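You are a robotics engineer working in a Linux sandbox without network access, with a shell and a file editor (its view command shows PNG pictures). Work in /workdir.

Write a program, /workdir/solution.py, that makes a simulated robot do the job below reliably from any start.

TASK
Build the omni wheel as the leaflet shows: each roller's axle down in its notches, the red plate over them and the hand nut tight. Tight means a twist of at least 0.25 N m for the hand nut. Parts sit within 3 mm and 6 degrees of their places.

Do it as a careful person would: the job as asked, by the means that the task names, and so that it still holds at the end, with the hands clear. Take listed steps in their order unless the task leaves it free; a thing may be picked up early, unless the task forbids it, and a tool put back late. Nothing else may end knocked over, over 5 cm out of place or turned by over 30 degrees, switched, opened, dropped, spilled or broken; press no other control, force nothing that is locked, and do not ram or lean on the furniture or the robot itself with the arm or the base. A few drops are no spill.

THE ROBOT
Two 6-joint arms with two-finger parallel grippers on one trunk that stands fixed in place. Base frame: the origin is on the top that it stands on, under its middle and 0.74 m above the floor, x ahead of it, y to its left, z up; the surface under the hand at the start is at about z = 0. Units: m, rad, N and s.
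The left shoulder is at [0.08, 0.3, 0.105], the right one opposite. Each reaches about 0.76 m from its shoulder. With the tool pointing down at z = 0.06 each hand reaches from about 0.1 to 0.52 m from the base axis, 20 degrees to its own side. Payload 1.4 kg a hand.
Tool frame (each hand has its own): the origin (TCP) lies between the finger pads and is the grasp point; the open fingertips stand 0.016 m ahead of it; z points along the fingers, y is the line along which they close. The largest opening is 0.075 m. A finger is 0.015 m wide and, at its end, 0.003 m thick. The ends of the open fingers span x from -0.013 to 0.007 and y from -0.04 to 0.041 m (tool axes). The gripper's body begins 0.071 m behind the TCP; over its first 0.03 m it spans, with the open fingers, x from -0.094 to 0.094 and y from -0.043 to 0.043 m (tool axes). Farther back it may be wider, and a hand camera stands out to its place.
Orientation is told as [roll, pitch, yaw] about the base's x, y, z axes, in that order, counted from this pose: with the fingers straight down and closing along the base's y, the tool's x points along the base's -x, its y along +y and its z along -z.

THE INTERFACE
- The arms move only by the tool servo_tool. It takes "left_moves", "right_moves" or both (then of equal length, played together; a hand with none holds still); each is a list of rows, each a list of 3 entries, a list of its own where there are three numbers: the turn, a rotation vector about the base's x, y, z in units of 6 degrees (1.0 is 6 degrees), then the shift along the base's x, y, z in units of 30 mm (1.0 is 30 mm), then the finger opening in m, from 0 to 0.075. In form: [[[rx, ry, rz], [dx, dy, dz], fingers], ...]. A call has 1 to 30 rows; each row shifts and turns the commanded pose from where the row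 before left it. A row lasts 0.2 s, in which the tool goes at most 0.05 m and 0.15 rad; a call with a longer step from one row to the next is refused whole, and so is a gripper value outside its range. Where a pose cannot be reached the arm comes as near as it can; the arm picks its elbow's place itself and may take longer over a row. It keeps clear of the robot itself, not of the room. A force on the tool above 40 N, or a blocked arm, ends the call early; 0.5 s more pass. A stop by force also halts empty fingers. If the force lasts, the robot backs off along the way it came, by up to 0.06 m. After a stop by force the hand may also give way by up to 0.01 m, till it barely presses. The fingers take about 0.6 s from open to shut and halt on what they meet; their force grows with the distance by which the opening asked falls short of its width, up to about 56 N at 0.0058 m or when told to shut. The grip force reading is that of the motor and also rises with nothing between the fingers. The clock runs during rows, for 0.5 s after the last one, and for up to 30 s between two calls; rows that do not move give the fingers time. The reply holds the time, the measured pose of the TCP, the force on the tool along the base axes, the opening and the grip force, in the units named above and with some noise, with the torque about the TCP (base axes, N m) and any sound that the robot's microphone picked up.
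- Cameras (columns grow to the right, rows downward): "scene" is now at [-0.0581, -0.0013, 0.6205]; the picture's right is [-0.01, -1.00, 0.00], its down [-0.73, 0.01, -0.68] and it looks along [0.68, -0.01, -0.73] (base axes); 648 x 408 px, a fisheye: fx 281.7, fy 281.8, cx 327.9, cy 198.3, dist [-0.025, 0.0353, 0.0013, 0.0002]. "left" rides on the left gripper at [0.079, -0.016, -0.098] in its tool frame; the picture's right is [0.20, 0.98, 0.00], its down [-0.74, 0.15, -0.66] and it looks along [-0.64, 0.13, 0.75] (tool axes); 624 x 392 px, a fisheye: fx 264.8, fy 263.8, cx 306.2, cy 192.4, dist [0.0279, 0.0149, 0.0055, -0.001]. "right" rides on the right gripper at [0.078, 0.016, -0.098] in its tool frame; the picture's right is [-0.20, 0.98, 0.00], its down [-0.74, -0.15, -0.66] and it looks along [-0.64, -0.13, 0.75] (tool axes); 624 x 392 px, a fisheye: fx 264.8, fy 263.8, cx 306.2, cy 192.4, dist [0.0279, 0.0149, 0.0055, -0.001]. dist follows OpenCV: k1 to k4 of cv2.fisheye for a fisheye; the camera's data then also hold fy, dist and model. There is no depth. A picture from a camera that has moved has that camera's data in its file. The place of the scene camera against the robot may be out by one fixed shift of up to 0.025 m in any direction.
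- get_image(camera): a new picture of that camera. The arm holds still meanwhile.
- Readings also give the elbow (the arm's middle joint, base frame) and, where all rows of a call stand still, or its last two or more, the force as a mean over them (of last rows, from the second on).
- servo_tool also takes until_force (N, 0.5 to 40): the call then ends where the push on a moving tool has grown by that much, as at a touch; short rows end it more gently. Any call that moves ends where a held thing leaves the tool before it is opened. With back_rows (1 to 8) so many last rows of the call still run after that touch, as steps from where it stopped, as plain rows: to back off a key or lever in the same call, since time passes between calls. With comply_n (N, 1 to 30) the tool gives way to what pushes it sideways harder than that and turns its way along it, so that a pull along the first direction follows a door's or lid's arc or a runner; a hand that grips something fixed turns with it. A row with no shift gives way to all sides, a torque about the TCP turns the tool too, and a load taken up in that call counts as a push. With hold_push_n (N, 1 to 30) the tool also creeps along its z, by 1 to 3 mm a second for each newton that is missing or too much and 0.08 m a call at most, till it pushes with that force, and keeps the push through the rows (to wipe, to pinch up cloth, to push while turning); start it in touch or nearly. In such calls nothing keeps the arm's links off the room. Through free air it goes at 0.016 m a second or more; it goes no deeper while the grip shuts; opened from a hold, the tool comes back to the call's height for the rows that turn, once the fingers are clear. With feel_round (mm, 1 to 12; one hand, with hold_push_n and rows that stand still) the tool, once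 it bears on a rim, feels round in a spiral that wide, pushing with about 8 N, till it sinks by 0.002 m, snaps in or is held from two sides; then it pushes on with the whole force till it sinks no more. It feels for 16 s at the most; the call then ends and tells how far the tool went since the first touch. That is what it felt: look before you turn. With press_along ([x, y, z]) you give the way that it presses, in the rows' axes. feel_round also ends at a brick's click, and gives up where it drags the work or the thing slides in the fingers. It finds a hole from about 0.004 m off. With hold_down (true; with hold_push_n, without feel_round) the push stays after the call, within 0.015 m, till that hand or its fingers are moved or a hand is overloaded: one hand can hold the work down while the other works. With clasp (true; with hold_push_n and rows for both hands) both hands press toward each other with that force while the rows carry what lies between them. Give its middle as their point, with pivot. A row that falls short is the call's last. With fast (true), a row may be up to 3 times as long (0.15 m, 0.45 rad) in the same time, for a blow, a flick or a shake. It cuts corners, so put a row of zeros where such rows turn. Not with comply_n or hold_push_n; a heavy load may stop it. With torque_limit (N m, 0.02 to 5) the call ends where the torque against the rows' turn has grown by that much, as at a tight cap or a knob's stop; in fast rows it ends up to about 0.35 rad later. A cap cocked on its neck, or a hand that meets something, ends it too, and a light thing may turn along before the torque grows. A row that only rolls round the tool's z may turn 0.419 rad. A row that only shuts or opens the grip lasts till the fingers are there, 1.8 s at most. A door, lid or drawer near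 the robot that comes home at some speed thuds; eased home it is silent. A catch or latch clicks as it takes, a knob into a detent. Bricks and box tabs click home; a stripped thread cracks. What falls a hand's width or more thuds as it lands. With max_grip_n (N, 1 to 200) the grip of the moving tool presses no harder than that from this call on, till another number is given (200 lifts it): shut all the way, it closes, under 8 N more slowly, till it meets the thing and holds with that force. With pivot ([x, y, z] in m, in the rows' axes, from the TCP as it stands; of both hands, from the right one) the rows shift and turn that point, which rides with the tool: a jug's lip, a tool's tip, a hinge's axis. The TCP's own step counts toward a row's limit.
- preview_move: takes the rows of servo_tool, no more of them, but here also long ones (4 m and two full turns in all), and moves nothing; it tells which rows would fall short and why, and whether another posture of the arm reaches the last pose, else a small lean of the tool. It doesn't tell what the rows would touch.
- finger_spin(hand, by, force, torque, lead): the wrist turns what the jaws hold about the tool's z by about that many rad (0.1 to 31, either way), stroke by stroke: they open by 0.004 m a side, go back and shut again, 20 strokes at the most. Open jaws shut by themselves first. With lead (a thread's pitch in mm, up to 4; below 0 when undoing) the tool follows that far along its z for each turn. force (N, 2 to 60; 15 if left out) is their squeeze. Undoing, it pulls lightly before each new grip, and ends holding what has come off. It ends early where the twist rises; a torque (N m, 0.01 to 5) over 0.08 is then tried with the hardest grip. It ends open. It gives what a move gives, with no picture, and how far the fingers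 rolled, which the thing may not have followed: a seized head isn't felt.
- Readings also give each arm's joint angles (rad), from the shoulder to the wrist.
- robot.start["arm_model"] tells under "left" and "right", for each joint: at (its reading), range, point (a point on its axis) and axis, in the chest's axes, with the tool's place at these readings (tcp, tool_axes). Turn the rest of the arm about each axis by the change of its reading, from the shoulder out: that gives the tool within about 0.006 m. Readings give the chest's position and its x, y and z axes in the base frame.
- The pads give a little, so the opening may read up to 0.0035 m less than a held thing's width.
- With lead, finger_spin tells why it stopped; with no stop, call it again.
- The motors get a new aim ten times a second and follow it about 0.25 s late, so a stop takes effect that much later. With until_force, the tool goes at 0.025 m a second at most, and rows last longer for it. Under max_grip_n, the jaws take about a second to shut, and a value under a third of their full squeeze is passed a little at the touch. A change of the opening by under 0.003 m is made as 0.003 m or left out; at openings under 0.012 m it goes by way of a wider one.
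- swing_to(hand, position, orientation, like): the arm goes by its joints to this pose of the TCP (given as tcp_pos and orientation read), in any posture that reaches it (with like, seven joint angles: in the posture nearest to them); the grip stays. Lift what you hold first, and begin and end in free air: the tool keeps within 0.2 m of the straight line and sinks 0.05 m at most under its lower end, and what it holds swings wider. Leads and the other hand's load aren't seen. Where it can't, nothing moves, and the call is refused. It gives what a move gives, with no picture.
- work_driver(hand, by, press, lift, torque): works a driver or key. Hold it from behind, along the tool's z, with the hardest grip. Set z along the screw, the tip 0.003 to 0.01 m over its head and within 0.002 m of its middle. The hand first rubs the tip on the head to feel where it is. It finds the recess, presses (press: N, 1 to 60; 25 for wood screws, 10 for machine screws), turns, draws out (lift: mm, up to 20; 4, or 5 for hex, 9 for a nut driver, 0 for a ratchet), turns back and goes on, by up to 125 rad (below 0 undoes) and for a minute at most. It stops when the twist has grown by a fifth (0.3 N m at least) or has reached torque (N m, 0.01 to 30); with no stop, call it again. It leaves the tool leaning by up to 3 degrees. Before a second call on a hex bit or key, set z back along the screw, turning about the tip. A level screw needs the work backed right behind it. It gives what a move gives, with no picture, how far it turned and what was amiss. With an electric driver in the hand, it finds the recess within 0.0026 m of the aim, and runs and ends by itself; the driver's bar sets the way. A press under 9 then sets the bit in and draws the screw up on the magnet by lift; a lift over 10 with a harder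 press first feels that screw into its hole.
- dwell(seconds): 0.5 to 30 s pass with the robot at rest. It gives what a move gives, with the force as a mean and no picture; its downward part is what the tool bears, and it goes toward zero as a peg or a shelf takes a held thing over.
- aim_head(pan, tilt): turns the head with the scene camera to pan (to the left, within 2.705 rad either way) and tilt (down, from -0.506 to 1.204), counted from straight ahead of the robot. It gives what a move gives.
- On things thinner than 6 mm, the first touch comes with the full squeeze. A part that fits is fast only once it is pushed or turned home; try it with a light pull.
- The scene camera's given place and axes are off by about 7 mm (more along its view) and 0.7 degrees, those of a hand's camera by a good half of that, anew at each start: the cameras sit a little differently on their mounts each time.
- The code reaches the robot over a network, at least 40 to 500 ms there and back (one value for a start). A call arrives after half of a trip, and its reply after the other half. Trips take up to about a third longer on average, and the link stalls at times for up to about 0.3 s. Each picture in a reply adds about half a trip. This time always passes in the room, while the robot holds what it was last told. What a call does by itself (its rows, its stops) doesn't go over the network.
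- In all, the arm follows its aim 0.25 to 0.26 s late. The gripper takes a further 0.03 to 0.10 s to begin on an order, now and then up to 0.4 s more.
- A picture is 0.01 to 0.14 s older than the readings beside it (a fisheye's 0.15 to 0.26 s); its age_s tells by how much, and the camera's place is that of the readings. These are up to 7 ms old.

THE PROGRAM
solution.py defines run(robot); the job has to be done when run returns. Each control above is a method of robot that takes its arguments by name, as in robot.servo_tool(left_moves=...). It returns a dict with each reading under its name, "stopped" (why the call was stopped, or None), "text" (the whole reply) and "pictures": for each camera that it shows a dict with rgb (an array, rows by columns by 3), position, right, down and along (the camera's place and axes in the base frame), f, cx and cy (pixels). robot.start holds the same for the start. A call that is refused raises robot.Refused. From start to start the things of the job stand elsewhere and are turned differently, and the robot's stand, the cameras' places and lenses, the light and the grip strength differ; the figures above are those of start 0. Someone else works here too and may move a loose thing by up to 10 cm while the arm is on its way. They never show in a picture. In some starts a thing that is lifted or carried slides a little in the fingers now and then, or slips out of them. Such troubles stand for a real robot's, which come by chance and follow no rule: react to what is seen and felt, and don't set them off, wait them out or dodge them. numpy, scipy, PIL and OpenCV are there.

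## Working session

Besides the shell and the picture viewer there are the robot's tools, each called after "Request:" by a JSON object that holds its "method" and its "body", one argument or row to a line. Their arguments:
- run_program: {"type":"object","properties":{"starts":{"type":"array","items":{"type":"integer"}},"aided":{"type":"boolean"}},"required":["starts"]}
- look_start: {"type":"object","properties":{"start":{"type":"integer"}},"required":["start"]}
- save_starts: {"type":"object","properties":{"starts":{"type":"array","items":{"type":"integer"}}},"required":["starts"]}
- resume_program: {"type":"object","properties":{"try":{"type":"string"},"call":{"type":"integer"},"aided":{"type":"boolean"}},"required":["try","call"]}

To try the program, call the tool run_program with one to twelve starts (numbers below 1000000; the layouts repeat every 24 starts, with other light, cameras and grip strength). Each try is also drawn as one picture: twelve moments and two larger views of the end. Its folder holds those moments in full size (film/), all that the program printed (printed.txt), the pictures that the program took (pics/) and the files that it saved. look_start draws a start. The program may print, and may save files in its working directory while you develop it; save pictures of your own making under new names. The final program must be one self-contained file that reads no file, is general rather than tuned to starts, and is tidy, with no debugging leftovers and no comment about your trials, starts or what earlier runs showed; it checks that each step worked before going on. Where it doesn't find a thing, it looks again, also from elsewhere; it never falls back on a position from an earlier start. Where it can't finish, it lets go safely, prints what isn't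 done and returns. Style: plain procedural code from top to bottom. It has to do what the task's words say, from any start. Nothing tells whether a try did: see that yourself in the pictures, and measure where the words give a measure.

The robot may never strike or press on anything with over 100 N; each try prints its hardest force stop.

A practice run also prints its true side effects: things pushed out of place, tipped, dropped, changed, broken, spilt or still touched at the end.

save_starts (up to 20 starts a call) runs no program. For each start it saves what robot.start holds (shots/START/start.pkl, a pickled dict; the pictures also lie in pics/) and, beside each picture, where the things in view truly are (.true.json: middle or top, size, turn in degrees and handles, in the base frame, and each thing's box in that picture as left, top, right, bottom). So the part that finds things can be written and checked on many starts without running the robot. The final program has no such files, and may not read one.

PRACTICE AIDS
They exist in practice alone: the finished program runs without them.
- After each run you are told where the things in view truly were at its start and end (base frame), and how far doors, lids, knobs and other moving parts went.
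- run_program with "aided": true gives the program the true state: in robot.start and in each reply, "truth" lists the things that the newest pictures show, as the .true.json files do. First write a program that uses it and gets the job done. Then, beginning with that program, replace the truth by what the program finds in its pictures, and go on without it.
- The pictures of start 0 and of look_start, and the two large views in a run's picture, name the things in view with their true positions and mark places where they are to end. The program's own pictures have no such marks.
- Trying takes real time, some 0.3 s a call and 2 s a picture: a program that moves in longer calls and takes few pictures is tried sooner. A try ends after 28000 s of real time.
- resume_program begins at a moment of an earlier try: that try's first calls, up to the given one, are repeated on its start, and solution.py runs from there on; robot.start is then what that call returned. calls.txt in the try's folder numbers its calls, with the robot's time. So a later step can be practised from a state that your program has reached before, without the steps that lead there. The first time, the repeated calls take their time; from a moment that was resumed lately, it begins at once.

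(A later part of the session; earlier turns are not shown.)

```bash
cd /workdir; cat src/c_motion.py src/d_look.py
```

```text
# ---------------------------------------------------------------- keeping clear of things

def true_joints(arm):
    return joints_for(arm["stated"], arm["read"]) + arm["errors"]


def tool_of(arm):
    return link_frames(arm, true_joints(arm))[-1]


def reachable(arm, joints, spare=0.0):
    read = joints - arm["errors"]
    return np.all((read > JOINT_LOW + spare) & (read < JOINT_HIGH - spare), axis=-1)


def arm_balls(arm, joints, opening):
    """Balls that cover an arm and what it holds: their middles for each row of joint angles, and their radii."""
    upper = [[0, 0, z, 50] for z in (150, 210, 264)]
    fore = [[x, 0, 60, 48] for x in (50, 115, 180, 245)]
    wrist = [[0, 0, -74, 48], [60, 0, -66, 46]]
    finger = np.array([[2.5, 1.5, 13.5, 2.5], [-4, 1.5, 13.5, 2.5], [1, 2.5, 4, 4], [-10, 2.5, 4, 4], [-1, 3, -10, 6],
                       [-19, 3, -10, 6], [-4, 6, -27, 9], [-31, 6, -27, 9], [-8, 11, -50, 14], [-40, 11, -50, 14]])
    finger[:, 1] += opening / 2 / MM
    hand = [*finger, *finger * (1, -1, 1, 1), *([x, y, -87, 24] for x in (-76, -44, -12) for y in (-30, 0, 30)),
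            [-44, 0, -120, 40], [45, -16 * arm["side"], -106, 17], [86, -16 * arm["side"], -106, 20]]
    if arm["held"]:
        cloud = np.vstack(solid(arm["held"]["kind"]))
        corners = cloud[np.argmax(cloud @ prism(circle(1)[1::3], -1, 1).T, axis=0)]
        hand += [[*corner / MM, 1] for corner in apply(arm["held"]["pose"], corners)]
    groups = [np.array(group) * MM for group in (upper, fore, wrist, hand)]
    middles = [apply(frames, group[:, :3]) for frames, group in zip(link_frames(arm, joints), groups)]
    return np.concatenate(middles, axis=-2), np.vstack(groups)[:, 3]


def robot_balls(job, arms):
    """Rows of middle and radius of balls that cover the mast, the arms' bases and the given arms."""
    rows = [[0, 0, 0.025, 0.06]] + [[0.02 - 0.26 * z, 0, z, 0.035] for z in np.arange(0.1, 0.5, 0.04)]
    rows += [[*arm["stated"]["base"][:2], z, 0.055] for arm in job["arms"] for z in (0.03, 0.1)]
    return np.vstack([rows] + [np.column_stack(arm_balls(arm, true_joints(arm), arm["width"])) for arm in arms])


def obstacles(job, arm, skip):
    """Upright cylinders that an arm must not touch, as rows of middle, radius and half height."""
    rows = list(robot_balls(job, [other for other in job["arms"] if other["name"] != arm["name"]])[:, [0, 1, 2, 3, 3]])
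    rows += [[-0.13, 0, 0, 0.07, 0.6], [*arm["stated"]["base"], 0.075, 0.15]]
    shapes = {"roller": [[-6, 0, 0, 12.5, 12], [6, 0, 0, 12.5, 12]], "nut": [[0, 0, 0, 20, 18]],
              "plate": [[0, 0, 0, 66, 8], [0, 0, 0, 21, 18]], "hub": [[0, 0, 0, 70, 26], [0, 0, 0, 14, 52]],
              "wheel": [[0, 0, 0, 70, 26], [0, 0, 0, 21, 61]]}
    if skip and apart(skip, job["wheel"]) < 75 * MM:
        shapes["hub"][:1] = [[*seat_of(index)[:3, 3] / MM, 14, 12] for index in np.flatnonzero(job["filled"])]
    for thing in filter(None, job["things"] + [job["wheel"]]):
        if thing is not skip and believable(thing):
            shape = np.array(shapes[thing["kind"]]) * MM
            rows += list(np.c_[apply(thing["pose"], shape[:, :3]), shape[:, 3:]])
    return np.array(rows, np.float32)


def outside(*sides):
    """The distance from a convex shape, given how far a point lies beyond sides that are square to each other."""
    return norm(np.maximum(sides, 0), axis=0) + np.minimum(np.max(sides, axis=0), 0)


def clearance(job, arm, joints, opening, skip=None):
    """For each row of joint angles, the arm's distance from the nearest obstacle and from the table."""
    middles, radii = arm_balls(arm, joints, opening)
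    across, back, up = np.moveaxis(apply(inv(job["leaflet"]), middles), -1, 0)
    before = (up * LEAFLET[1] - back * LEAFLET[2]) / norm(LEAFLET[1:])
    gaps = outside(abs(across) - LEAFLET[0], np.maximum(before, up - LEAFLET[2]), back - 0.195)
    gaps = np.minimum(gaps, job["edges"][1][0] - middles @ job["edges"][0][0])
    x, y, z = np.moveaxis(np.float32(middles), -1, 0)
    for at_x, at_y, at_z, radius, half in obstacles(job, arm, skip):
        gaps = np.minimum(gaps, outside(np.hypot(x - at_x, y - at_y) - radius, abs(z - at_z) - half))
    return (gaps - radii).min(axis=-1), (z - radii).min(axis=-1)


def backed(tool, distance):
    """A tool pose drawn back, halfway between straight up and along its fingers."""
    return pose(at=distance * unit(Z - tool[..., :3, 2])) @ tool


def effort(job, arm, tools, opening, skip=None):
    """How awkward each of some tool poses is to get to from above; infinite where it can't be done."""
    low, high = joints_for(arm, tools), joints_for(arm, backed(tools, HOVER))
    possible = reachable(arm, low, 0.06) & reachable(arm, high, 0.06)
    costs = np.full(len(tools), np.inf)
    if possible.any():
        low, high = low[possible], high[possible]
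        gap, height = clearance(job, arm, low, opening, skip)
        gap = np.minimum(gap, clearance(job, arm, high, opening, skip)[0])
        cramped = 6 * np.maximum(1 - gap / (15 * MM), 0) ** 2 + 0.5 * np.maximum(1 - gap / (50 * MM), 0)
        strained = np.sum([~reachable(arm, low, spare) for spare in (0.1, 0.15, 0.2, 0.3)], axis=0) / 2
        way = 0.15 * norm(high - true_joints(arm), axis=1)
        costs[possible] = np.where((gap > -3 * MM) & (height > -2 * MM), cramped + strained + way, np.inf)
    return costs


def joints_between(start, end):
    return np.linspace(start, end, 2 + int(norm((end - start) * JOINT_LEVERS) / 0.012))


def route(job, arm, goal, opening):
    """A short way to some joint angles that keeps well clear of everything, as a list of joint angles."""
    start = true_joints(arm)
    stops = start + job["random"].random((1500, 1)) * (goal - start)
    stops += job["random"].normal(0, (0.6, 0.6, 0.6, 0.5, 0.15, 0.7), stops.shape) * job["random"].random((1500, 1))
    stops = stops[reachable(arm, stops, 0.1)]

    def room(joints):
        gap, height = clearance(job, arm, joints, opening)
        x, y, _ = np.transpose(apply(link_frames(arm, joints)[-1], [-WRIST_TO_TOOL])[:, 0] - arm["base"])
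        ahead_of_base = x * np.cos(joints[:, 0]) + y * np.sin(joints[:, 0])
        return np.min([gap, height - 20 * MM, ahead_of_base - 50 * MM], axis=0)

    stops = np.vstack([start, goal, stops[room(stops) > 20 * MM][:60]])
    least = min(8 * MM, *room(stops[:2]) - 3 * MM)
    costs = norm((stops[:, None] - stops) * JOINT_LEVERS, axis=-1) + 0.02
    checked = set()
    while True:
        totals, previous = dijkstra(costs, indices=0, return_predecessors=True)
        if not np.isfinite(totals[1]):
            raise RuntimeError(f"the {arm['name']} arm finds no free way")
        path = [1]
        while path[0] != 0:
            path.insert(0, previous[path[0]])
        legs = set(zip(path, path[1:])) - checked
        if not legs:
            return stops[path]
        for a, b in legs:
            gaps = room(joints_between(stops[a], stops[b]))
            costs[a, b] *= 1 + 12 * np.mean(np.maximum(1 - gaps / (28 * MM), 0) ** 2) if gaps.min() > least else np.inf
        checked |= legs


# ---------------------------------------------------------------- moving

def command(job, control, **arguments):
    """Calls one of the robot's controls and notes the readings of both arms."""
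    reply = getattr(job["robot"], control)(**arguments)
    for arm in job["arms"]:
        orientation = Rotation.from_euler("xyz", reply[arm["name"] + "_orientation"]).as_matrix() @ DOWN
        arm["read"] = pose(orientation, reply[arm["name"] + "_tcp_pos"])
        arm["width"] = reply[arm["name"] + "_grip_width"]
        arm.setdefault("aim", arm["read"])
        arm.setdefault("home", arm["read"])
    return reply


def as_read(arm, tool):
    """What the arm reads when its tool truly has this pose."""
    joints = joints_for(arm, tool)
    if not reachable(arm, joints, -0.05):
        raise RuntimeError(f"a pose is out of the {arm['name']} arm's reach")
    return link_frames(arm["stated"], joints - arm["errors"])[-1]


def follow(job, arm, tools, step=0.04, rest=1, **options):
    """Eases the tool through some poses, by at most a step each row, and rests there. Gives the last reply."""
    goals = [arm["aim"]] + [as_read(arm, tool) for tool in tools]
    legs = [difference(start, end) for start, end in zip(goals, goals[1:])]
    times = np.cumsum([0] + [max(norm(shift) / step, norm(spin) / 0.145, 1e-6) for shift, spin in legs])
    aims = [arm["aim"]]
    for phase in np.linspace(0, np.pi / 2, int(times[-1] * np.pi / 2) + 4)[1:] if legs else []:
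        leg, share = divmod(np.interp(times[-1] * np.sin(phase) ** 2, times, np.arange(len(times))) - 1e-9, 1)
        aims.append(between(goals[int(leg)], goals[int(leg) + 1], share))
    aims += aims[-1:] * rest
    rows = [[(spin / (6 * DEG)).tolist(), (shift / (30 * MM)).tolist(), arm["opening"]]
            for shift, spin in map(difference, aims, aims[1:])]
    for first in range(0, len(rows), 30):
        reply = command(job, "servo_tool", **{arm["name"] + "_moves": rows[first:first + 30]}, **options)
        if reply["stopped"]:
            break
    arm["aim"] = arm["read"] if reply["stopped"] else aims[-1]
    if reply["stopped"] or "hold_push_n" in options:
        arm["free moves"] = 0
    return reply


def move(job, arm, tools, step=0.04):
    """Moves through free air. There the arm rests close to the robot's aim, which tells where that aim is."""
    for _ in range(4):
        reply = follow(job, arm, tools, step)
        if reply["stopped"]:
            raise RuntimeError(f"the {arm['name']} arm was stopped: {reply['stopped']}")
        if arm["held"] and arm["width"] < 4 * MM:
            raise RuntimeError(f"the {arm['held']['kind']} slipped out of the fingers")
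        shift, spin = difference(arm["aim"], arm["read"])
        debug("lag", shift / MM, spin / DEG)  #DBG
        arrived = norm(shift * (1, 1, 0.5)) < 6 * MM and norm(spin) < 3 * DEG
        arm["free moves"] = arm["free moves"] + 1 if arrived else 1
        arm["aim"] = between(arm["aim"], arm["read"], max(1 / arm["free moves"], 0.06))
        if arrived:
            return
        tools = tools[-1:]
    raise RuntimeError(f"the {arm['name']} arm fell short by {norm(shift) / MM:.0f} mm")


def travel(job, arm, tool, opening=WIDE_OPEN):
    """Goes round whatever is in the way to a tool pose; empty fingers take the given opening."""
    if not arm["held"]:
        arm["opening"] = opening
    stops = route(job, arm, joints_for(arm, tool), max(arm["opening"], arm["width"] if arm["held"] else 0))
    joints = np.vstack([joints_between(start, end)[1:] for start, end in zip(stops, stops[1:])])
    move(job, arm, link_frames(arm, joints)[-1])


def set_fingers(job, arm, opening):
    arm["opening"] = float(min(opening, WIDE_OPEN))
    follow(job, arm, [], rest=2)


def park(job, arm, bearing=70 * DEG):
    """Takes an arm out of the way, to about this bearing from straight ahead toward its own side."""
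    angle, reach, height = combinations(np.arange(-60, 131, 10) * DEG, [0.2, 0.25, 0.3], [0.09, 0.13])
    tools = pose(turn(Z, angle * arm["side"]), arm["base"]) @ pose(DOWN, np.c_[reach, 0 * reach, height])
    costs = 4 * effort(job, arm, raised(tools, -HOVER / 2), WIDE_OPEN) + 1.5 * abs(angle - bearing)
    if np.isfinite(costs.min()):
        travel(job, arm, tools[costs.argmin()])


# ---------------------------------------------------------------- looking with the head

def head_view(job):
    """A head picture in which the robot is masked, and so is all but the table once that is known."""
    picture = job["robot"].get_image(camera="scene")["pictures"]["scene"]
    view = prepare(picture, stated_camera(picture) @ job["head error"])
    balls = robot_balls(job, job["arms"])
    sphere = unit(np.column_stack(combinations(*[np.linspace(-1, 1, 4)] * 3)))
    view["hidden"] = mask_of(view, pose(), balls[:, None, :3] + balls[:, None, 3:] * sphere) | job["off table"]
    return view


def find_room(job):
    """Aims the head over the table, and finds the leaflet and the table's edges."""
    for pan, tilt in [(-0.15, 1.0), (0.2, 0.9), (-0.5, 0.9)]:
        command(job, "aim_head", pan=pan, tilt=tilt)
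        command(job, "dwell", seconds=0.5)
        job.update({"head error": pose(), "off table": False})
        view = head_view(job)
        bare = dict(view, hidden=np.zeros_like(view["hidden"]))
        view["camera"] = true_head_camera(bare, [arm["stated"]["base"] for arm in job["arms"]])
        job["head error"] = inv(bare["camera"]) @ view["camera"]
        job["leaflet"] = find_leaflet(view)
        if job["leaflet"] is not None:
            leaflet = grown(leaflet_mask(view, job["leaflet"]), 1)
            job["edges"] = find_table(dict(view, hidden=view["hidden"] | leaflet), job["leaflet"])
            ground = on_plane(view, np.dstack(np.indices(leaflet.shape)[::-1]), 0)
            job["off table"] = ~grown(~leaflet, 4) | (inside_table(job, ground) < -10 * MM)
            return
    raise RuntimeError("the leaflet and the table are not to be seen")


def inside_table(job, points):
    normals, distances = job["edges"]
    return np.min(distances - points @ normals.T, axis=-1)


def in_sight(view, kind, frame):
    """The share of a part that a picture would show."""
    return 1 - sample(view["hidden"], project(view, apply(frame, np.vstack(solid(kind)))), 1).mean()


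def note_parts(job, view, kind, middle, half):
    """Brings the map of loose parts up to date. What a picture can't show stays where it was last seen."""
    def within(thing):
        on_wheel = job["wheel"] and apart(thing, job["wheel"]) < WHEEL_RADIUS + 4 * MM
        return abs(thing["pose"][:2, 3] - middle[:2]).max() < half and (view["close"] or not on_wheel)

    def outdated(thing):
        replaced = any(apart(thing, other) < 20 * MM for other in found)
        return thing["kind"] == kind and (replaced or within(thing) and in_sight(view, kind, thing["pose"]) > 0.9)

    found = [thing for thing in find_parts(view, kind, middle, half) if within(thing)]
    job["things"] = found + [thing for thing in job["things"] if not outdated(thing)]


def survey(job, kinds=("roller", "plate", "nut")):
    """Looks over the whole table for the wheel, for loose parts and for bare places."""
    view, wheel = head_view(job), job["wheel"]
    found = find_parts(view, wheel["kind"] if wheel else "hub", *WHOLE_TABLE)
    found = [thing for thing in found if believable(thing) and thing["seen"] > 0.4]
    if found and (not wheel or apart(wheel, found[0]) > 25 * MM):
        job["wheel"] = wheel = found[0]
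    pixels = project(view, job["grid"])
    job["bare"] = np.where(sample(view["hidden"], pixels, 1) > 0, job["bare"], sample(view["table"], pixels) > 0.5)
    if wheel:
        view["hidden"] |= mask_of(view, wheel["pose"], [prism(circle(70 * MM), 10 * MM, 22 * MM)])
    for kind in kinds:
        note_parts(job, view, kind, *WHOLE_TABLE)
    debug("survey", job, view)  #DBG


# ---------------------------------------------------------------- looking with a hand

def hand_view(job, arm):
    """A picture of a hand's camera in which the fingers and what they hold are masked."""
    picture = job["robot"].get_image(camera=arm["name"])["pictures"][arm["name"]]
    stated_mount = arm.setdefault("stated mount", inv(arm["read"]) @ stated_camera(picture))
    arm["read"] = stated_camera(picture) @ inv(stated_mount)
    view = prepare(picture, tool_of(arm) @ arm.setdefault("mount", stated_mount), close=True)
    load = [apply(arm["held"]["pose"], piece) for piece in solid(arm["held"]["kind"])] if arm["held"] else []
    view["hidden"] = grown(mask_of(view, tool_of(arm), finger_solid(arm["width"]) + load), 3)
    return view


def find_mount(job, arm):
    """Finds how a camera truly sits on its hand, from where it sees the open fingers."""
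    set_fingers(job, arm, WIDE_OPEN)
    for bearing in (70 * DEG, 0, -40 * DEG, 110 * DEG):
        view, edges = hand_view(job, arm), finger_outline(arm["width"])
        view["hidden"][:] = False
        fingers = fit_outline(view, "nut", lambda _: edges, tool_of(arm), [6 * MM] * 3 + [0.2 * DEG] * 3,
                              (20, 14, 10, 6, 3, 2, 1.5))
        debug("mount", arm, view, fingers)  #DBG
        if fingers["fit"] > 0.5:
            arm["mount"], arm["mount found"] = inv(fingers["pose"]) @ view["camera"], True
            return
        park(job, arm, bearing)
    raise RuntimeError(f"the {arm['name']} camera doesn't make out its fingers")


def learn(arm, view, found, mapped):
    """A Kalman step on the joints' errors and on the pose of a part that lies still. Gives that pose.

    Unless it is the part that this hand saw last, it is taken to lie level and near its place on the map.
    Where the arm began, the place of its tool is taken as read.
    """
    read, home = joints_for(arm["stated"], np.array([arm["read"], arm["home"]]))
    spoked, covariance = found["kind"] in SPOKED, arm["covariance"]
    covariance[:6, :6] += np.eye(6) * (0.001**2 + 0.007**2 * norm(read - arm["last read"]))
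    ray = np.r_[apply(inv(found["pose"]), view["camera"][:3, 3]), 0, 0, 0] * (0.003 if spoked else 0.012)
    noise = np.diag([0.25 * MM] * 3 + [0.2 * DEG if spoked else 2 * DEG] * 3) ** 2
    noise += np.outer(ray, ray) + 2 * found["covariance"]
    in_tool = arm["mount"] @ inv(view["camera"]) @ found["pose"]

    def offset(errors):
        return arm["home"][:3, 3] - link_frames(arm["stated"], home + errors)[-1][..., :3, 3]

    def compare():
        errors = arm["errors"] + 1e-5 * np.eye(7, 6, -1)
        seen = pose(at=offset(errors)) @ link_frames(arm["stated"], read + errors)[-1] @ in_tool
        misses = np.array([to_vector(inv(arm["landmark"]) @ frame) for frame in seen])
        slopes = np.c_[(misses[0] - misses[1:]).T / 1e-5, np.eye(6)]
        return misses[0], slopes, inv(slopes @ covariance @ slopes.T + noise)

    miss, slopes, weight = compare()
    surprise = miss @ weight @ miss  #DBG
    if miss @ weight @ miss > 25:
        arm["landmark"] = pose(turn(Z, heading(found["pose"])), [*mapped[:2, 3], REST_HEIGHT[found["kind"]]])
        miss = np.maximum(compare()[0], [-1, -1, 0, -1, -1, -1])
        doubt = np.maximum([10 * MM, 10 * MM, 0.7 * MM, 0.7 * DEG, 0.7 * DEG, 1], 0.7 * abs(miss))
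        if found["kind"] in STUDDED:
            doubt[2:5] = 0.3 * MM, 0.1 * DEG, 0.1 * DEG
        covariance[6:], covariance[:, 6:] = 0, 0
        covariance[6:, 6:] = np.diag(doubt**2)
        miss, slopes, weight = compare()
    gain = covariance @ slopes.T @ weight
    covariance -= gain @ slopes @ covariance
    arm["covariance"] = (covariance + covariance.T) / 2
    arm["errors"] = arm["errors"] + gain[:6] @ miss
    arm["base"] = arm["stated"]["base"] + offset(arm["errors"])
    arm["landmark"] = arm["landmark"] @ from_vector(gain[6:] @ miss)
    arm["last read"], view["camera"] = read, tool_of(arm) @ arm["mount"]
    debug("learn", arm, view, found, miss, surprise)  #DBG
    return tool_of(arm) @ in_tool if spoked else arm["landmark"]


def measure_held(arm, view):
    """Finds how the part lies in the fingers. Tells whether the picture leaves no doubt about that."""
    held, tool = arm["held"], view["camera"] @ inv(arm["mount"])
    kind, before, fingers = held["kind"], tool @ held["pose"], finger_solid(arm["width"])
    view = dict(view, hidden=grown(mask_of(view, tool, fingers), 3))
    unmoved = fit_outline(view, kind, outline_of(kind), before, [0.1 * MM] * 3 + [0.1 * DEG] * 3, (1.5,))["fit"] > 0.35
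    if kind == "roller":
        view["hidden"] = grown(mask_of(view, tool, [piece[piece[:, 0] > 0] for piece in fingers]), 1)
    found = measure(view, kind, before)
    if found["fit"] < 0.8 and not unmoved:
        found = max(found, measure(view, kind, before, (20, 14, 9, 6, 4, 3, 2, 1.5)), key=lambda thing: thing["fit"])
    debug("held", arm, view, found, {"fit": unmoved})  #DBG
    if believable(found) and (found["fit"] > 0.68 or not unmoved):
        shift, spin = difference(before, found["pose"])
        slid = norm(np.cross(shift, unit((before - view["camera"])[:3, 3]))) > 0.5 * MM or norm(spin) > 5 * DEG
        held["looks"] = 1 if slid else held["looks"] + 1
        held["pose"] = inv(tool) @ between(before, found["pose"], 1 / min(held["looks"], 3))
    return believable(found) or unmoved


def locate(job, arm, thing):
    """Measures a part with a hand's camera. Gives the picture, or None if the part isn't in it."""
    view, kind = hand_view(job, arm), thing["kind"]
    found = [measure(view, kind, thing["pose"])]
    if found[0]["fit"] < 0.85:
        found += find_parts(view, kind, thing["pose"][:3, 3], 0.05)
    found = min(filter(believable, found), key=lambda other: apart(thing, other) - 0.04 * other["fit"], default=None)
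    if not found:
        debug("missing", arm, view, thing)  #DBG
        return None
    alike = round((heading(thing["pose"]) - heading(found["pose"])) / SYMMETRY[kind]) * SYMMETRY[kind]
    found = measure(view, kind, found["pose"] @ pose(turn(Z, alike)), (1.5,))
    thing.update(found, pose=learn(arm, view, found, thing["pose"]))
    return view


def must_locate(job, arm, thing):
    """Like locate, but a part that isn't there is struck off the map and the step is broken off."""
    view = locate(job, arm, thing)
    if view is None:
        job["things"] = [other for other in job["things"] if other is not thing]
        raise RuntimeError(f"the {thing['kind']} is not where it was last seen")
    return view


def off_seat(view, seat, roller):
    """How far a roller lies from a seat, across the line of sight."""
    ray = unit(seat[:3, 3] - view["camera"][:3, 3])
    return norm([*np.cross(roller[:3, 3] - seat[:3, 3], ray), 15 * MM * np.cross(roller[:3, 0], seat[:3, 0]) @ ray])


def check_seats(job, view):
    """Notes which of the seats in sight hold a roller, and which rollers lie loose on or by the hub."""
    hub, askew = job["wheel"]["pose"], []
    seats = hub @ seat_of(np.arange(8))
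    view = dict(view, hidden=view["hidden"] | mask_of(view, hub, [prism(circle(6 * MM), HUB_TOP, STUD_TOP)]))
    for index, seat in enumerate(seats):
        if in_sight(view, "roller", seat) > 0.8 and unit(view["camera"][:3, 3] - seat[:3, 3])[2] > 0.77:
            spread = [8 * MM] * 3 + [4 * DEG, 4 * DEG, 20 * DEG]
            roller = fit_outline(view, "roller", seated_outline, seat, spread, (3, 2, 1.5, 1.5))
            there = roller["fit"] > 0.5 and has_colour(view, "roller", seat)
            job["filled"][index] = there and off_seat(view, seat, roller["pose"]) < 1.5 * MM
            job["things"] = [thing for thing in job["things"] if apart(thing, {"pose": seat}) > 12 * MM]
            if there and not job["filled"][index]:
                askew.append(dict(roller, kind="roller", pose=seat))
            debug("seat", index, view, seat, dict(roller, fit=roller["fit"] * there))  #DBG
    for seat in [*seats[job["filled"]], *(roller["pose"] for roller in askew)]:
        view["hidden"] |= grown(mask_of(view, seat, solid("roller")), 3)
    note_parts(job, view, "roller", hub[:3, 3], 0.09)
    job["things"] += askew
    debug("seats", job)  #DBG


def nut_on_stud(job, view):
    """The pose of the nut, or None if it isn't on the stud."""
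    yaw, height = combinations(np.arange(4) * 15 * DEG, NUT_SEAT + np.array([2, 8]) * MM)
    spread = [0.07 * MM, 0.07 * MM, 6 * MM, 0.2 * DEG, 0.2 * DEG, 20 * DEG]
    nut = max((fit_outline(view, "nut", outline_of("nut"), guess, spread, (8, 5, 3, 2, 1.5))
               for guess in job["wheel"]["pose"] @ pose(turn(Z, yaw), np.outer(height, Z))), key=lambda fit: fit["fit"])
    debug("nut", job, view, nut)  #DBG
    return nut["pose"] if nut["fit"] > 0.4 and has_colour(view, "nut", nut["pose"]) else None


def inspect_wheel(job, arm, views):
    """Looks at the wheel from several sides, past what the hand holds. That also trues up the arm."""
    rolls = []
    for _ in range(views):
        yaw, pitch, ahead = combinations(np.arange(24) * 15 * DEG, [0, 15 * DEG, 30 * DEG], [0.02, 0.04])
        ahead += 0.06 * pitch + (0.7 * RADIUS[arm["held"]["kind"]] if arm["held"] else 0)
        middle = job["wheel"]["pose"][:3, 3] * (1, 1, 0)
        tools = pose(turn(Z, yaw), middle) @ pose(turn(Y, pitch) @ DOWN, np.outer(ahead, X) + 0.095 * Z)
        roll = joints_for(arm, tools)[:, 5]
        costs = effort(job, arm, tools, WIDE_OPEN) + 6 * abs(pitch - len(rolls) % 2 * 20 * DEG) - 20 * ahead
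        costs += sum(5 * np.exp(-(roll - other) ** 2) for other in rolls)
        if not np.isfinite(costs.min()):
            raise RuntimeError("the hand can't get over the wheel")
        rolls.append(roll[costs.argmin()])
        travel(job, arm, tools[costs.argmin()])
        view = must_locate(job, arm, job["wheel"])
        if job["wheel"]["kind"] == "hub":
            check_seats(job, view)
    return view
```

```bash
cd /workdir; cat src/e_job.py
```

```text
# ---------------------------------------------------------------- fetching parts

def grasps(kind, yaw, pitch, lean):
    """Tool poses in a part's frame that have it between the pads, with the fingertips just clear of the ground."""
    rotations = turn(Z, yaw) @ turn(X, lean) @ turn(Y, pitch) @ DOWN
    on_part, on_pad, ground = {"roller": (0, (-4.5, 0, 8), -12), "plate": (13, (-1.5, 0, 12.5), 7.3),
                               "nut": (11, (-4.5, 0, 9), 0)}.get(kind, (45, (-2.5, 0, 9), 34.3))
    places = on_part * Z - rotations @ on_pad
    tips = np.column_stack(combinations([-6, 5], [-22, 22], [16]))
    lowest = places[:, 2] + (rotations[:, 2] @ tips.T).min(axis=1)
    return pose(rotations, (places + np.outer(np.maximum(ground + 2.2 - lowest, 0), Z)) * MM)


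def inward(arm, thing):
    """The direction from a part toward the ring in which an arm works best."""
    out = (thing["pose"][:3, 3] - arm["base"]) * (1, 1, 0)
    return unit(out) * np.sign(0.3 - norm(out))


def rakes(job, arm, thing):
    """Costs and tool poses in a part's frame that set the shut fingertips on it, to draw it within reach."""
    pitch, roll = combinations(np.array([0, 20, 40, 50, 55, 60, 64, 68]) * DEG, np.arange(-105, 106, 15) * DEG)
    x, y, _ = thing["pose"][:3, 3] - arm["base"]
    rotations = turn(Z, np.arctan2(y, x)) @ turn(Y, -pitch) @ turn(Z, roll) @ DOWN
    top = thing["pose"][:3, 3] - 6 * MM * inward(arm, thing) + (10 * MM if thing["kind"] == "roller" else NUT_TOP) * Z
    tools = pose(rotations, top) @ pose(at=-16 * MM * Z)
    return 15 + 2 * pitch + effort(job, arm, tools, 0, thing), inv(thing["pose"]) @ tools


def choose_grasp(job, arm, thing):
    """The cost of the best grasp, its pose in the part's frame, and the opening for it. A rake's opening is 0."""
    kind, choices = thing["kind"], []
    pitches = np.array([25, 10, 0, -10, -20, -30, -38, -45, -50]) * DEG
    leans = np.array([0, -10, 10] if kind == "roller" else [0]) * DEG
    yaw, pitch, lean = combinations(np.arange(24) * 15 * DEG, pitches, leans)
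    askew = abs(np.sin(yaw)) if kind == "roller" else abs(np.sin(3 * yaw)) * (kind == "nut")
    holds = grasps(kind, yaw, pitch, lean)
    costs = abs(pitch) / (15 * DEG) + abs(lean) / (7 * DEG) + (askew > 0.1) * (3 + 2 * askew)
    costs += (1 + 2 * job["random"].random(len(costs))) * misses(job, thing)
    for group, opening in [(askew < 0.1, GRIP_WIDTH[kind] + 14 * MM), (askew > 0.1, 56 * MM)]:
        totals = costs[group] + effort(job, arm, thing["pose"] @ holds[group], opening, thing) if group.any() else []
        choices += [(total, hold, opening) for total, hold in zip(totals, holds[group])]
    if kind not in STUDDED and apart(thing, job["wheel"]) > 0.1:
        choices += [(total, hold, 0) for total, hold in zip(*rakes(job, arm, thing))]
    return min(choices, key=lambda choice: choice[0])


def misses(job, thing):
    """How often taking a part from about this place has failed."""
    return sum(apart(thing, other) < 30 * MM for other in job["missed"])


def reach_for(job, arm, thing):
    """Comes over a part by sight and goes down to it."""
    for _ in range(6):
        cost, hold, opening = choose_grasp(job, arm, thing)
        if not np.isfinite(cost):
            raise RuntimeError(f"the {arm['name']} hand can't get at the {thing['kind']}")
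        expected = thing["pose"]
        debug("grasp", arm, thing, cost, hold)  #DBG
        travel(job, arm, backed(expected @ hold, HOVER), opening)
        must_locate(job, arm, thing)
        shift, spin = difference(expected, thing["pose"])
        if norm(shift) < 5 * MM and norm(spin) < 6 * DEG:
            break
    move(job, arm, [backed(thing["pose"] @ hold, 22 * MM)], 10 * MM)
    expected = thing["pose"]
    if opening:
        must_locate(job, arm, thing)
    if norm(difference(expected, thing["pose"])[0]) > 5 * MM:
        raise RuntimeError(f"the {thing['kind']} has moved")
    move(job, arm, [backed(thing["pose"] @ hold, 15 * MM), thing["pose"] @ hold], 5 * MM)
    hand_view(job, arm)  #DBG


def pick_up(job, arm, thing):
    """Takes a part and lifts it; one that can't be taken where it lies is only drawn nearer. Tells whether it is held."""
    job["sought"] = thing
    reach_for(job, arm, thing)
    if arm["opening"] == 0:
        pressing, pull = raised(tool_of(arm), -14 * MM), pose(at=45 * MM * inward(arm, thing))
        follow(job, arm, [pressing, pull @ pressing], 4 * MM)
        hand_view(job, arm)  #DBG
        move(job, arm, [raised(pull @ pressing, 30 * MM), backed(pull @ pressing, 0.09)], 12 * MM)
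        job["missed"].append(dict(job.pop("sought")))
        thing["pose"] = pull @ thing["pose"]
        locate(job, arm, thing)
        return False
    set_fingers(job, arm, 0)
    if not max(GRIP_WIDTH[thing["kind"]] - 6 * MM, 4 * MM) < arm["width"] < 46 * MM:
        raise RuntimeError(f"the fingers missed the {thing['kind']}")
    job["things"] = [other for other in job["things"] if other is not thing]
    arm["held"] = {"kind": thing["kind"], "pose": inv(tool_of(arm)) @ thing["pose"], "looks": 0}
    move(job, arm, [raised(tool_of(arm), 5 * MM), backed(tool_of(arm), HOVER)], 12 * MM)
    del job["sought"]
    return True


def let_go(job, arm, gap):
    """Stops pressing, parts the fingers by a gap and draws them back."""
    tool = tool_of(arm)
    follow(job, arm, [tool], rest=0)
    arm["held"] = None
    set_fingers(job, arm, arm["width"] + gap)
    move(job, arm, [backed(tool, HOVER)], 12 * MM)


def put_down(job, arm):
    """Lays what a hand holds on a bare place of the table where the building arm can get at it from all sides."""
    kind, builder = arm["held"]["kind"], dict(job["builder"], held=None)
    room = cv2.distanceTransform(np.uint8(job["bare"]), cv2.DIST_L2, 5)[::4, ::4] * 5 * MM
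    places = job["grid"][::4, ::4] + REST_HEIGHT[kind] * Z
    costs = 150 * np.maximum(RADIUS[kind] + 25 * MM - room, 0) + 3 * norm(places - tool_of(arm)[:3, 3], axis=-1)
    costs += 40 * np.maximum(RADIUS[kind] + 0.1 - inside_table(job, places), 0)
    costs += 40 * np.maximum(abs(norm(places - builder["base"], axis=-1) - 0.32) - 0.12 + RADIUS[kind], 0)
    index, yaw, tilt = combinations(np.argsort(costs.ravel())[:150], np.arange(12) * 30 * DEG, [0, 8 * DEG])
    spots = pose(turn(Z, yaw), places.reshape(-1, 3)[index])
    upward = arm["held"]["pose"][2, :3]
    less_slanted = pose(turn(unit(np.cross(Z, upward)), tilt), np.outer(tilt * RADIUS[kind], Z))
    tools = spots @ less_slanted @ inv(arm["held"]["pose"])
    costs = costs.ravel()[index] + 30 * tilt + effort(job, arm, raised(tools, 4 * MM), arm["width"] + 12 * MM)
    square = grasps(kind, *combinations(np.arange(0, 359 * DEG, SYMMETRY[kind]), [0], [0]))
    best = np.argsort(costs)[:300]
    efforts = [effort(dict(job, arms=[builder]), builder, spots[best] @ hold, 56 * MM) for hold in square]
    costs = costs[best] + np.sort(np.minimum(efforts, 12), axis=0)[:len(square) // 2].mean(axis=0)
    if not np.isfinite(costs.min()):
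        raise RuntimeError(f"there is no place to put the {kind} down")
    tool = tools[best[costs.argmin()]]
    debug("put", arm, spots[best[costs.argmin()]], costs.min())  #DBG
    travel(job, arm, backed(tool, HOVER))
    follow(job, arm, [raised(tool, 10 * MM), raised(tool, -8 * MM)], 8 * MM)
    thing = {"kind": kind, "pose": tool_of(arm) @ arm["held"]["pose"], "fit": 1, "seen": 1}
    debug("down", thing)  #DBG
    if kind in STUDDED:
        job["wheel"] = thing
    else:
        job["things"].append(thing)
    let_go(job, arm, 14 * MM)


def search(job, kind, round_):
    """Moves the arms elsewhere, so that all three cameras see other parts of the table."""
    for arm in job["arms"]:
        park(job, arm, [120, 20, -30, 80, 50, -10][round_ % 6] * DEG)
        if kind != "hub":
            view = hand_view(job, arm)
            view["hidden"] |= leaflet_mask(view, job["leaflet"])
            view["hidden"] |= mask_of(view, job["wheel"]["pose"], [prism(circle(85 * MM), 0, 30 * MM)])
            note_parts(job, view, kind, tool_of(arm)[:3, 3], 0.2)


def next_part(job, kind):
    """The loose part of a kind that is easiest to get, and the arm to get it with."""
    for round_ in range(7):
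        survey(job)
        choices = [(np.inf, None, None)]
        for thing in [thing for thing in job["things"] if thing["kind"] == kind]:
            if believable(thing) or round_ > 1 and not misses(job, thing):
                extra = 2 * misses(job, thing) + 10 * (1 - thing["fit"]) + 30 * min(apart(thing, job["wheel"]), 0.15)
                extra -= 100 * (apart(thing, job["wheel"]) < 80 * MM)
                choices += [(choose_grasp(job, arm, thing)[0] + extra + 5 * (arm is not job["builder"]), arm, thing)
                            for arm in job["arms"]]
        cost, arm, thing = min(choices, key=lambda choice: choice[0])
        if np.isfinite(cost):
            return arm, thing
        search(job, kind, round_)
    raise RuntimeError(f"no loose {kind} is to be found within reach")


def held_squarely(arm):
    """Whether the part lies in the fingers so that it can be fitted."""
    held = arm["held"]
    axis, wanted, limit = (0, X, 25 * DEG) if held["kind"] == "roller" else (2, Z, 7 * DEG)
    askew = held["kind"] == "roller" and abs(held["pose"][1, 0]) > 0.17
    return not askew and abs(held["pose"][:3, axis] @ wanted) > np.cos(limit)


def fetch(job, kind):
    """Gets a part squarely into the building hand, by way of a nearer place on the table if need be."""
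    if job["builder"]["held"]:
        if job["builder"]["held"]["kind"] == kind and held_squarely(job["builder"]) and job["setbacks"] % 2:
            return
        put_down(job, job["builder"])
    for _ in range(12):
        arm, thing = next_part(job, kind)
        if arm is not job["builder"]:
            park(job, job["builder"], 20 * DEG)
        if pick_up(job, arm, thing):
            if measure_held(arm, hand_view(job, arm)) and arm is job["builder"] and held_squarely(arm):
                return
            put_down(job, arm)
        if arm is not job["builder"]:
            park(job, arm)
    raise RuntimeError(f"no {kind} could be taken squarely")


# ---------------------------------------------------------------- building the wheel

def come_over(job, arm, places, costs, height):
    """Carries the held part to a height over the best of some places on the wheel. Gives that place."""
    tools = job["wheel"]["pose"] @ places @ inv(arm["held"]["pose"])
    costs = costs + effort(job, arm, tools, arm["width"] + 8 * MM, job["wheel"])
    if not np.isfinite(costs.min()):
        raise RuntimeError(f"the hand can't bring the {arm['held']['kind']} to its place")
    travel(job, arm, raised(tools[costs.argmin()], height))
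    return places[costs.argmin()]


def line_up(job, arm, place, height):
    """Brings the held part to a height over its place on the wheel, by sight. Gives the tool pose that fits it."""
    lead = np.zeros(3)
    for attempt, tolerance in enumerate(np.array([1.2, 1.2, 1.5, 1.8, 2.2, 3]) * MM):
        measure_held(arm, must_locate(job, arm, job["wheel"]))
        goal = job["wheel"]["pose"] @ place
        shift, spin = difference(tool_of(arm) @ arm["held"]["pose"], raised(goal, height))
        debug("line", height, shift, spin)  #DBG
        if norm(shift[:2]) > 25 * MM or not held_squarely(arm):
            break
        there = norm(shift * (1, 1, 0.15)) < tolerance and norm(spin) < 3 * DEG
        if attempt and not there:
            lead[:2] += np.clip(shift[:2] / 2, -1 * MM, 1 * MM)
        tool = pose(at=lead) @ goal @ inv(arm["held"]["pose"])
        if there:
            return tool
        move(job, arm, [raised(tool, height + max(-shift[2] / 2, 10 * MM)), raised(tool, height)], 8 * MM)
    raise RuntimeError(f"the {arm['held']['kind']} could not be lined up with its place")


def lower_into(job, arm, place, offset, height, depth):
    """Lines the held part up over a place on the wheel, and lowers it till it bears. Gives where it stands off that place."""
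    tool = line_up(job, arm, place @ pose(at=offset), height)
    follow(job, arm, [raised(tool, height - 2 * MM), raised(tool, -depth)], 3 * MM)
    if arm["held"]["kind"] == "plate":
        measure_held(arm, hand_view(job, arm))
    else:
        must_locate(job, arm, job["wheel"])
    debug("line", 0, *difference(tool_of(arm) @ arm["held"]["pose"], job["wheel"]["pose"] @ place))  #DBG
    return (inv(job["wheel"]["pose"] @ place) @ tool_of(arm) @ arm["held"]["pose"])[:3, 3]


def roller_places(index):
    """The ways to hold a roller in some seats, and what their leaning costs."""
    index, flip, lean = combinations(index, [0, np.pi], np.array([0, -10, 10, -18, 18]) * DEG)
    return seat_of(index) @ pose(turn(Z, flip) @ turn(X, lean)), abs(lean) / (6 * DEG)


def seat_roller(job, arm):
    fetch(job, "roller")
    place = come_over(job, arm, *roller_places(np.flatnonzero(~job["filled"])), HOVER)
    for along, allowed in np.array([[0, 2.2], [0, 2.2], [1.5, 3], [-1.5, 3], [0, 5]]) * MM:
        _, aside, height = lower_into(job, arm, place, along * X, 18 * MM, 6 * MM)
        if abs(aside) < 1.5 * MM and height < allowed:
            let_go(job, arm, 8 * MM)
            check_seats(job, must_locate(job, arm, job["wheel"]))
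            return
        move(job, arm, [raised(tool_of(arm), 28 * MM - height)], 5 * MM)
    raise RuntimeError("the roller doesn't go down into its notches")


def fit_plate(job, arm):
    fetch(job, "plate")
    view = inspect_wheel(job, arm, 1)
    if not job["filled"].all():
        raise RuntimeError("a roller has left its seat")
    plate = {"kind": "plate", "pose": tool_of(arm) @ arm["held"]["pose"]}
    angles = square_turn(view, job["wheel"]) - square_turn(view, plate) + np.arange(4) * 90 * DEG
    place = come_over(job, arm, pose(turn(Z, angles), HUB_TOP * Z), 0, 55 * MM)
    line_up(job, arm, place, 46 * MM)
    for _ in range(3):
        height = lower_into(job, arm, place, np.zeros(3), 20 * MM, 7 * MM)[2]
        if height < 3 * MM:
            job["wheel"]["kind"] = "wheel"
            let_go(job, arm, 14 * MM)
            return
        move(job, arm, [raised(tool_of(arm), 28 * MM - height)], 5 * MM)
    raise RuntimeError("the plate doesn't go down over the post")


def round_stud(centre, first, last, count=16):
    """Tool poses that hold the nut at a centre, from one heading to another."""
    return pose(at=centre + 2 * MM * Z) @ grasps("nut", *combinations(np.linspace(first, last, count), [0], [0]))


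def turning_range(job, arm):
    """The first and last heading of the longest clockwise stroke that the wrist and the room allow."""
    joints = joints_for(arm, round_stud(job["wheel"]["pose"][:3, 3] + NUT_SEAT * Z, 0, -715 * DEG, 144))
    free = reachable(arm, joints, 0.12) & (clearance(job, arm, joints, NUT_OPENING, job["wheel"])[0] > 15 * MM)
    steps = max(np.split(np.arange(144), np.flatnonzero(~free)), key=len)
    return (steps[0] + 1) * -5 * DEG, steps[-1] * -5 * DEG


def start_nut(job, arm):
    """Sets the nut on the stud and gives it a first stroke under a light push, so that the thread takes."""
    fetch(job, "nut")
    first, last = turning_range(job, arm)
    nut = round_stud(np.zeros(3), first - 10 * DEG, last)[0] @ arm["held"]["pose"]
    place = pose(turn(Z, [heading(nut) - heading(job["wheel"]["pose"])]), STUD_TOP * Z)
    place = come_over(job, arm, place, 0, 25 * MM)
    for offset in np.array([[0, 0, 0], [1, 0, 0], [-0.5, 1, 0], [-0.5, -1, 0]]) * MM:
        height = lower_into(job, arm, place, offset, 7 * MM, 14 * MM)[2]
        if height < -5 * MM:
            wheel, spins = job["wheel"]["pose"], pose(turn(Z, np.linspace(0, last - first + 20 * DEG, 16)))
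            follow(job, arm, wheel @ spins @ inv(wheel) @ raised(tool_of(arm), -5 * MM))
            let_go(job, arm, NUT_OPENING - arm["width"])
            return
        move(job, arm, [raised(tool_of(arm), 17 * MM - height)], 5 * MM)
    raise RuntimeError("the nut doesn't go onto the stud")


def tighten(job, arm, centre, angle, last, idle):
    """Bears down so that the wheel holds on the table, and turns the nut step by step. Gives the twist reached."""
    depth, push, twists = 0, 0, [0]
    for _ in range(40):
        wanted = min(21 + 2 * np.sum(np.array(twists) > 0.15), 31)
        depth = np.clip(depth + min(wanted - push, 12) * 1.1 * MM, 0, 0.11)
        step = (push > 16) * np.clip((TWIST_AIMED + 0.03 - twists[-1]) / 1.3, 2 * DEG, 15 * DEG)
        angle -= step
        reply = follow(job, arm, round_stud(centre - depth * Z, angle, angle, 1), 5 * MM, rest=3)
        push = reply[arm["name"] + "_ft_force"][2]
        twists += [reply[arm["name"] + "_torque"][2] - idle] if step else []
        if twists[-1] > TWIST_AIMED or angle < last or reply["stopped"]:
            break
    follow(job, arm, round_stud(centre, angle, angle, 1), 8 * MM)
    debug("twists", np.array(twists) * 100, idle, depth / MM)  #DBG
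    return max(twists)


def screw_nut(job, arm):
    """Runs the nut down stroke by stroke, each centred by sight, and tightens it. Gives the twist reached."""
    first, last = turning_range(job, arm)
    if first - last < 75 * DEG:
        raise RuntimeError("the hand has no room to turn the nut")
    home, gaps, idle, twist = job["wheel"]["pose"][:3, 3], [], [], 0
    travel(job, arm, round_stud(home + (NUT_SEAT + 35 * MM) * Z, last, last)[0], NUT_OPENING)
    for _ in range(80):
        nut = nut_on_stud(job, must_locate(job, arm, job["wheel"]))
        if nut is None:
            raise RuntimeError("the nut is not on the stud")
        gaps.append(nut[2, 3] - job["wheel"]["pose"][2, 3] - NUT_SEAT)
        stalled = len(gaps) > 4 and gaps[-5] - gaps[-1] < 0.2 * MM * (first - last)
        if twist > TWIST_NEEDED + 0.03:
            if gaps[-1] > 2 * MM:
                raise RuntimeError("the nut jams before it is down on the plate")
            return twist
        centre, start = nut[:3, 3], first - (first - heading(nut)) % SYMMETRY["nut"]
        angle = last + (heading(tool_of(arm)) + np.pi - last + 1) % (2 * np.pi) - 1
        move(job, arm, round_stud(centre, angle, start), 15 * MM)
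        set_fingers(job, arm, 0)
        if abs(arm["width"] - GRIP_WIDTH["nut"]) > 5 * MM:
            raise RuntimeError("the fingers missed the nut")
        if idle and (gaps[-1] < 0.4 * MM or stalled):
            twist = tighten(job, arm, centre, start, last, np.median(idle))
        else:
            centres = np.linspace(centre, [*home[:2], centre[2] - 3 * MM], 16)
            idle.append(follow(job, arm, round_stud(centres, start, last), rest=2)[arm["name"] + "_torque"][2])
        set_fingers(job, arm, NUT_OPENING)
    raise RuntimeError("the nut doesn't get tight")


def new_arm(name, side):
    base = np.array([0.06, 0.3 * side, 0])
    return {"name": name, "side": side, "base": base, "stated": {"base": base}, "opening": WIDE_OPEN, "held": None,
            "errors": np.zeros(6), "covariance": np.diag([0.012] * 3 + [0.045] * 3 + [0] * 6) ** 2,
            "landmark": pose(), "last read": np.zeros(6), "free moves": 1, "mount found": False}


def begin(robot):
    grid = table_grid(*WHOLE_TABLE, 5 * MM)
    return {"robot": robot, "arms": [new_arm("left", 1), new_arm("right", -1)], "random": np.random.default_rng(0),
            "wheel": None, "things": [], "missed": [], "setbacks": 0, "wheel moves": 0, "leaflet": None,
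            "filled": np.zeros(8, bool), "grid": grid, "bare": np.zeros(grid.shape[:2], bool)}


def find_wheel(job, views):
    """Finds the wheel, gives it to the nearer arm to build, and looks it over."""
    for round_ in range(6):
        survey(job)
        if job["wheel"]:
            nearer = min(job["arms"], key=lambda arm: norm(arm["base"] - job["wheel"]["pose"][:3, 3]))
            builder = job.setdefault("builder", nearer)
            park(job, next(arm for arm in job["arms"] if arm is not builder))
            try:
                return inspect_wheel(job, builder, views)
            except RuntimeError as trouble:
                print("Looking again:", trouble)
        search(job, "hub", round_)
    raise RuntimeError("the wheel is not to be found within reach")


def make_room(job, arm):
    """Carries the wheel to a better place if the hand can't work all round it where it stands."""
    cleared = dict(job, things=[thing for thing in job["things"] if thing["kind"] != "roller"])
    hold, worst = grasps("roller", *np.zeros((3, 1))), 0
    for index in np.flatnonzero(~job["filled"]):
        places, costs = roller_places(index)
        tools = job["wheel"]["pose"] @ places @ hold
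        worst = max(worst, min(costs + effort(cleared, dict(arm, held=None), tools, 32 * MM, job["wheel"])))
    first, last = turning_range(job, dict(arm, held=None))
    debug("room", worst, (first - last) / DEG)  #DBG
    if (worst > 5 or first - last < 130 * DEG) and job["wheel moves"] < 3:
        job["wheel moves"] += 1
        if arm["held"]:
            put_down(job, arm)
        pick_up(job, arm, job["wheel"])
        job["wheel"]["fit"] = 0
        put_down(job, arm)
        inspect_wheel(job, arm, 3)


def free_hands(job, keeping):
    """Opens fingers that hold nothing and raises both hands. Only the keeping arm may go on holding a loose part."""
    for arm in job["arms"]:
        if arm["held"] and arm["width"] < 4 * MM:
            arm["held"] = None
        if not arm["held"] and arm["opening"] == 0:
            set_fingers(job, arm, arm["width"] + 14 * MM)
        tool = tool_of(arm)
        ways = [raised(tool, min(20 * MM, 0.09 - tool[2, 3])), backed(tool, 0.11 - tool[2, 3])]
        if tool[2, 3] < 0.085:
            move(job, arm, [way for way in ways if reachable(arm, joints_for(arm, way))], 12 * MM)
        if arm["held"] and (arm is not keeping or arm["held"]["kind"] in STUDDED):
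            put_down(job, arm)


def build(job):
    """Takes up the job from wherever it stands. Gives the twist of the nut."""
    free_hands(job, job.get("builder"))
    view = find_wheel(job, 2 if job["setbacks"] else 4)
    arm = job["builder"]
    if job["wheel"]["kind"] == "hub":
        make_room(job, arm)
        while not job["filled"].all():
            debug("mark", job, "roller", job["filled"].sum())  #DBG
            seat_roller(job, arm)
            if job["filled"].all():
                inspect_wheel(job, arm, 2)
        debug("mark", job, "plate")  #DBG
        fit_plate(job, arm)
        view = inspect_wheel(job, arm, 1)
    if nut_on_stud(job, view) is None:
        debug("mark", job, "nut")  #DBG
        make_room(job, arm)
        start_nut(job, arm)
    debug("mark", job, "screw")  #DBG
    return screw_nut(job, arm)


def left_to_do(job):
    if job["wheel"] and job["wheel"]["kind"] == "wheel":
        return "the hand nut is not tight"
    return f"{8 - job['filled'].sum()} rollers are not seated, the plate is not on and the hand nut is not tight"


def run(robot):
    robot = _Proxy(robot)  #DBG
    job, twist = begin(robot), None
    _S["job"] = job  #DBG
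    while twist is None and job["setbacks"] < 15:
        try:
            if job["leaflet"] is None:
                find_room(job)
                survey(job)
            for arm in job["arms"]:
                if not arm["mount found"]:
                    find_mount(job, arm)
            twist = build(job)
        except (RuntimeError, robot.Refused) as trouble:
            print("Setback:", trouble)
            job["setbacks"] += 1
    try:
        free_hands(job, None)
    except (RuntimeError, robot.Refused) as trouble:
        print("The hands are not clear:", trouble)
    print(f"The wheel is built; the nut took {twist:.2f} N m." if twist else f"Not done: {left_to_do(job)}.")
```

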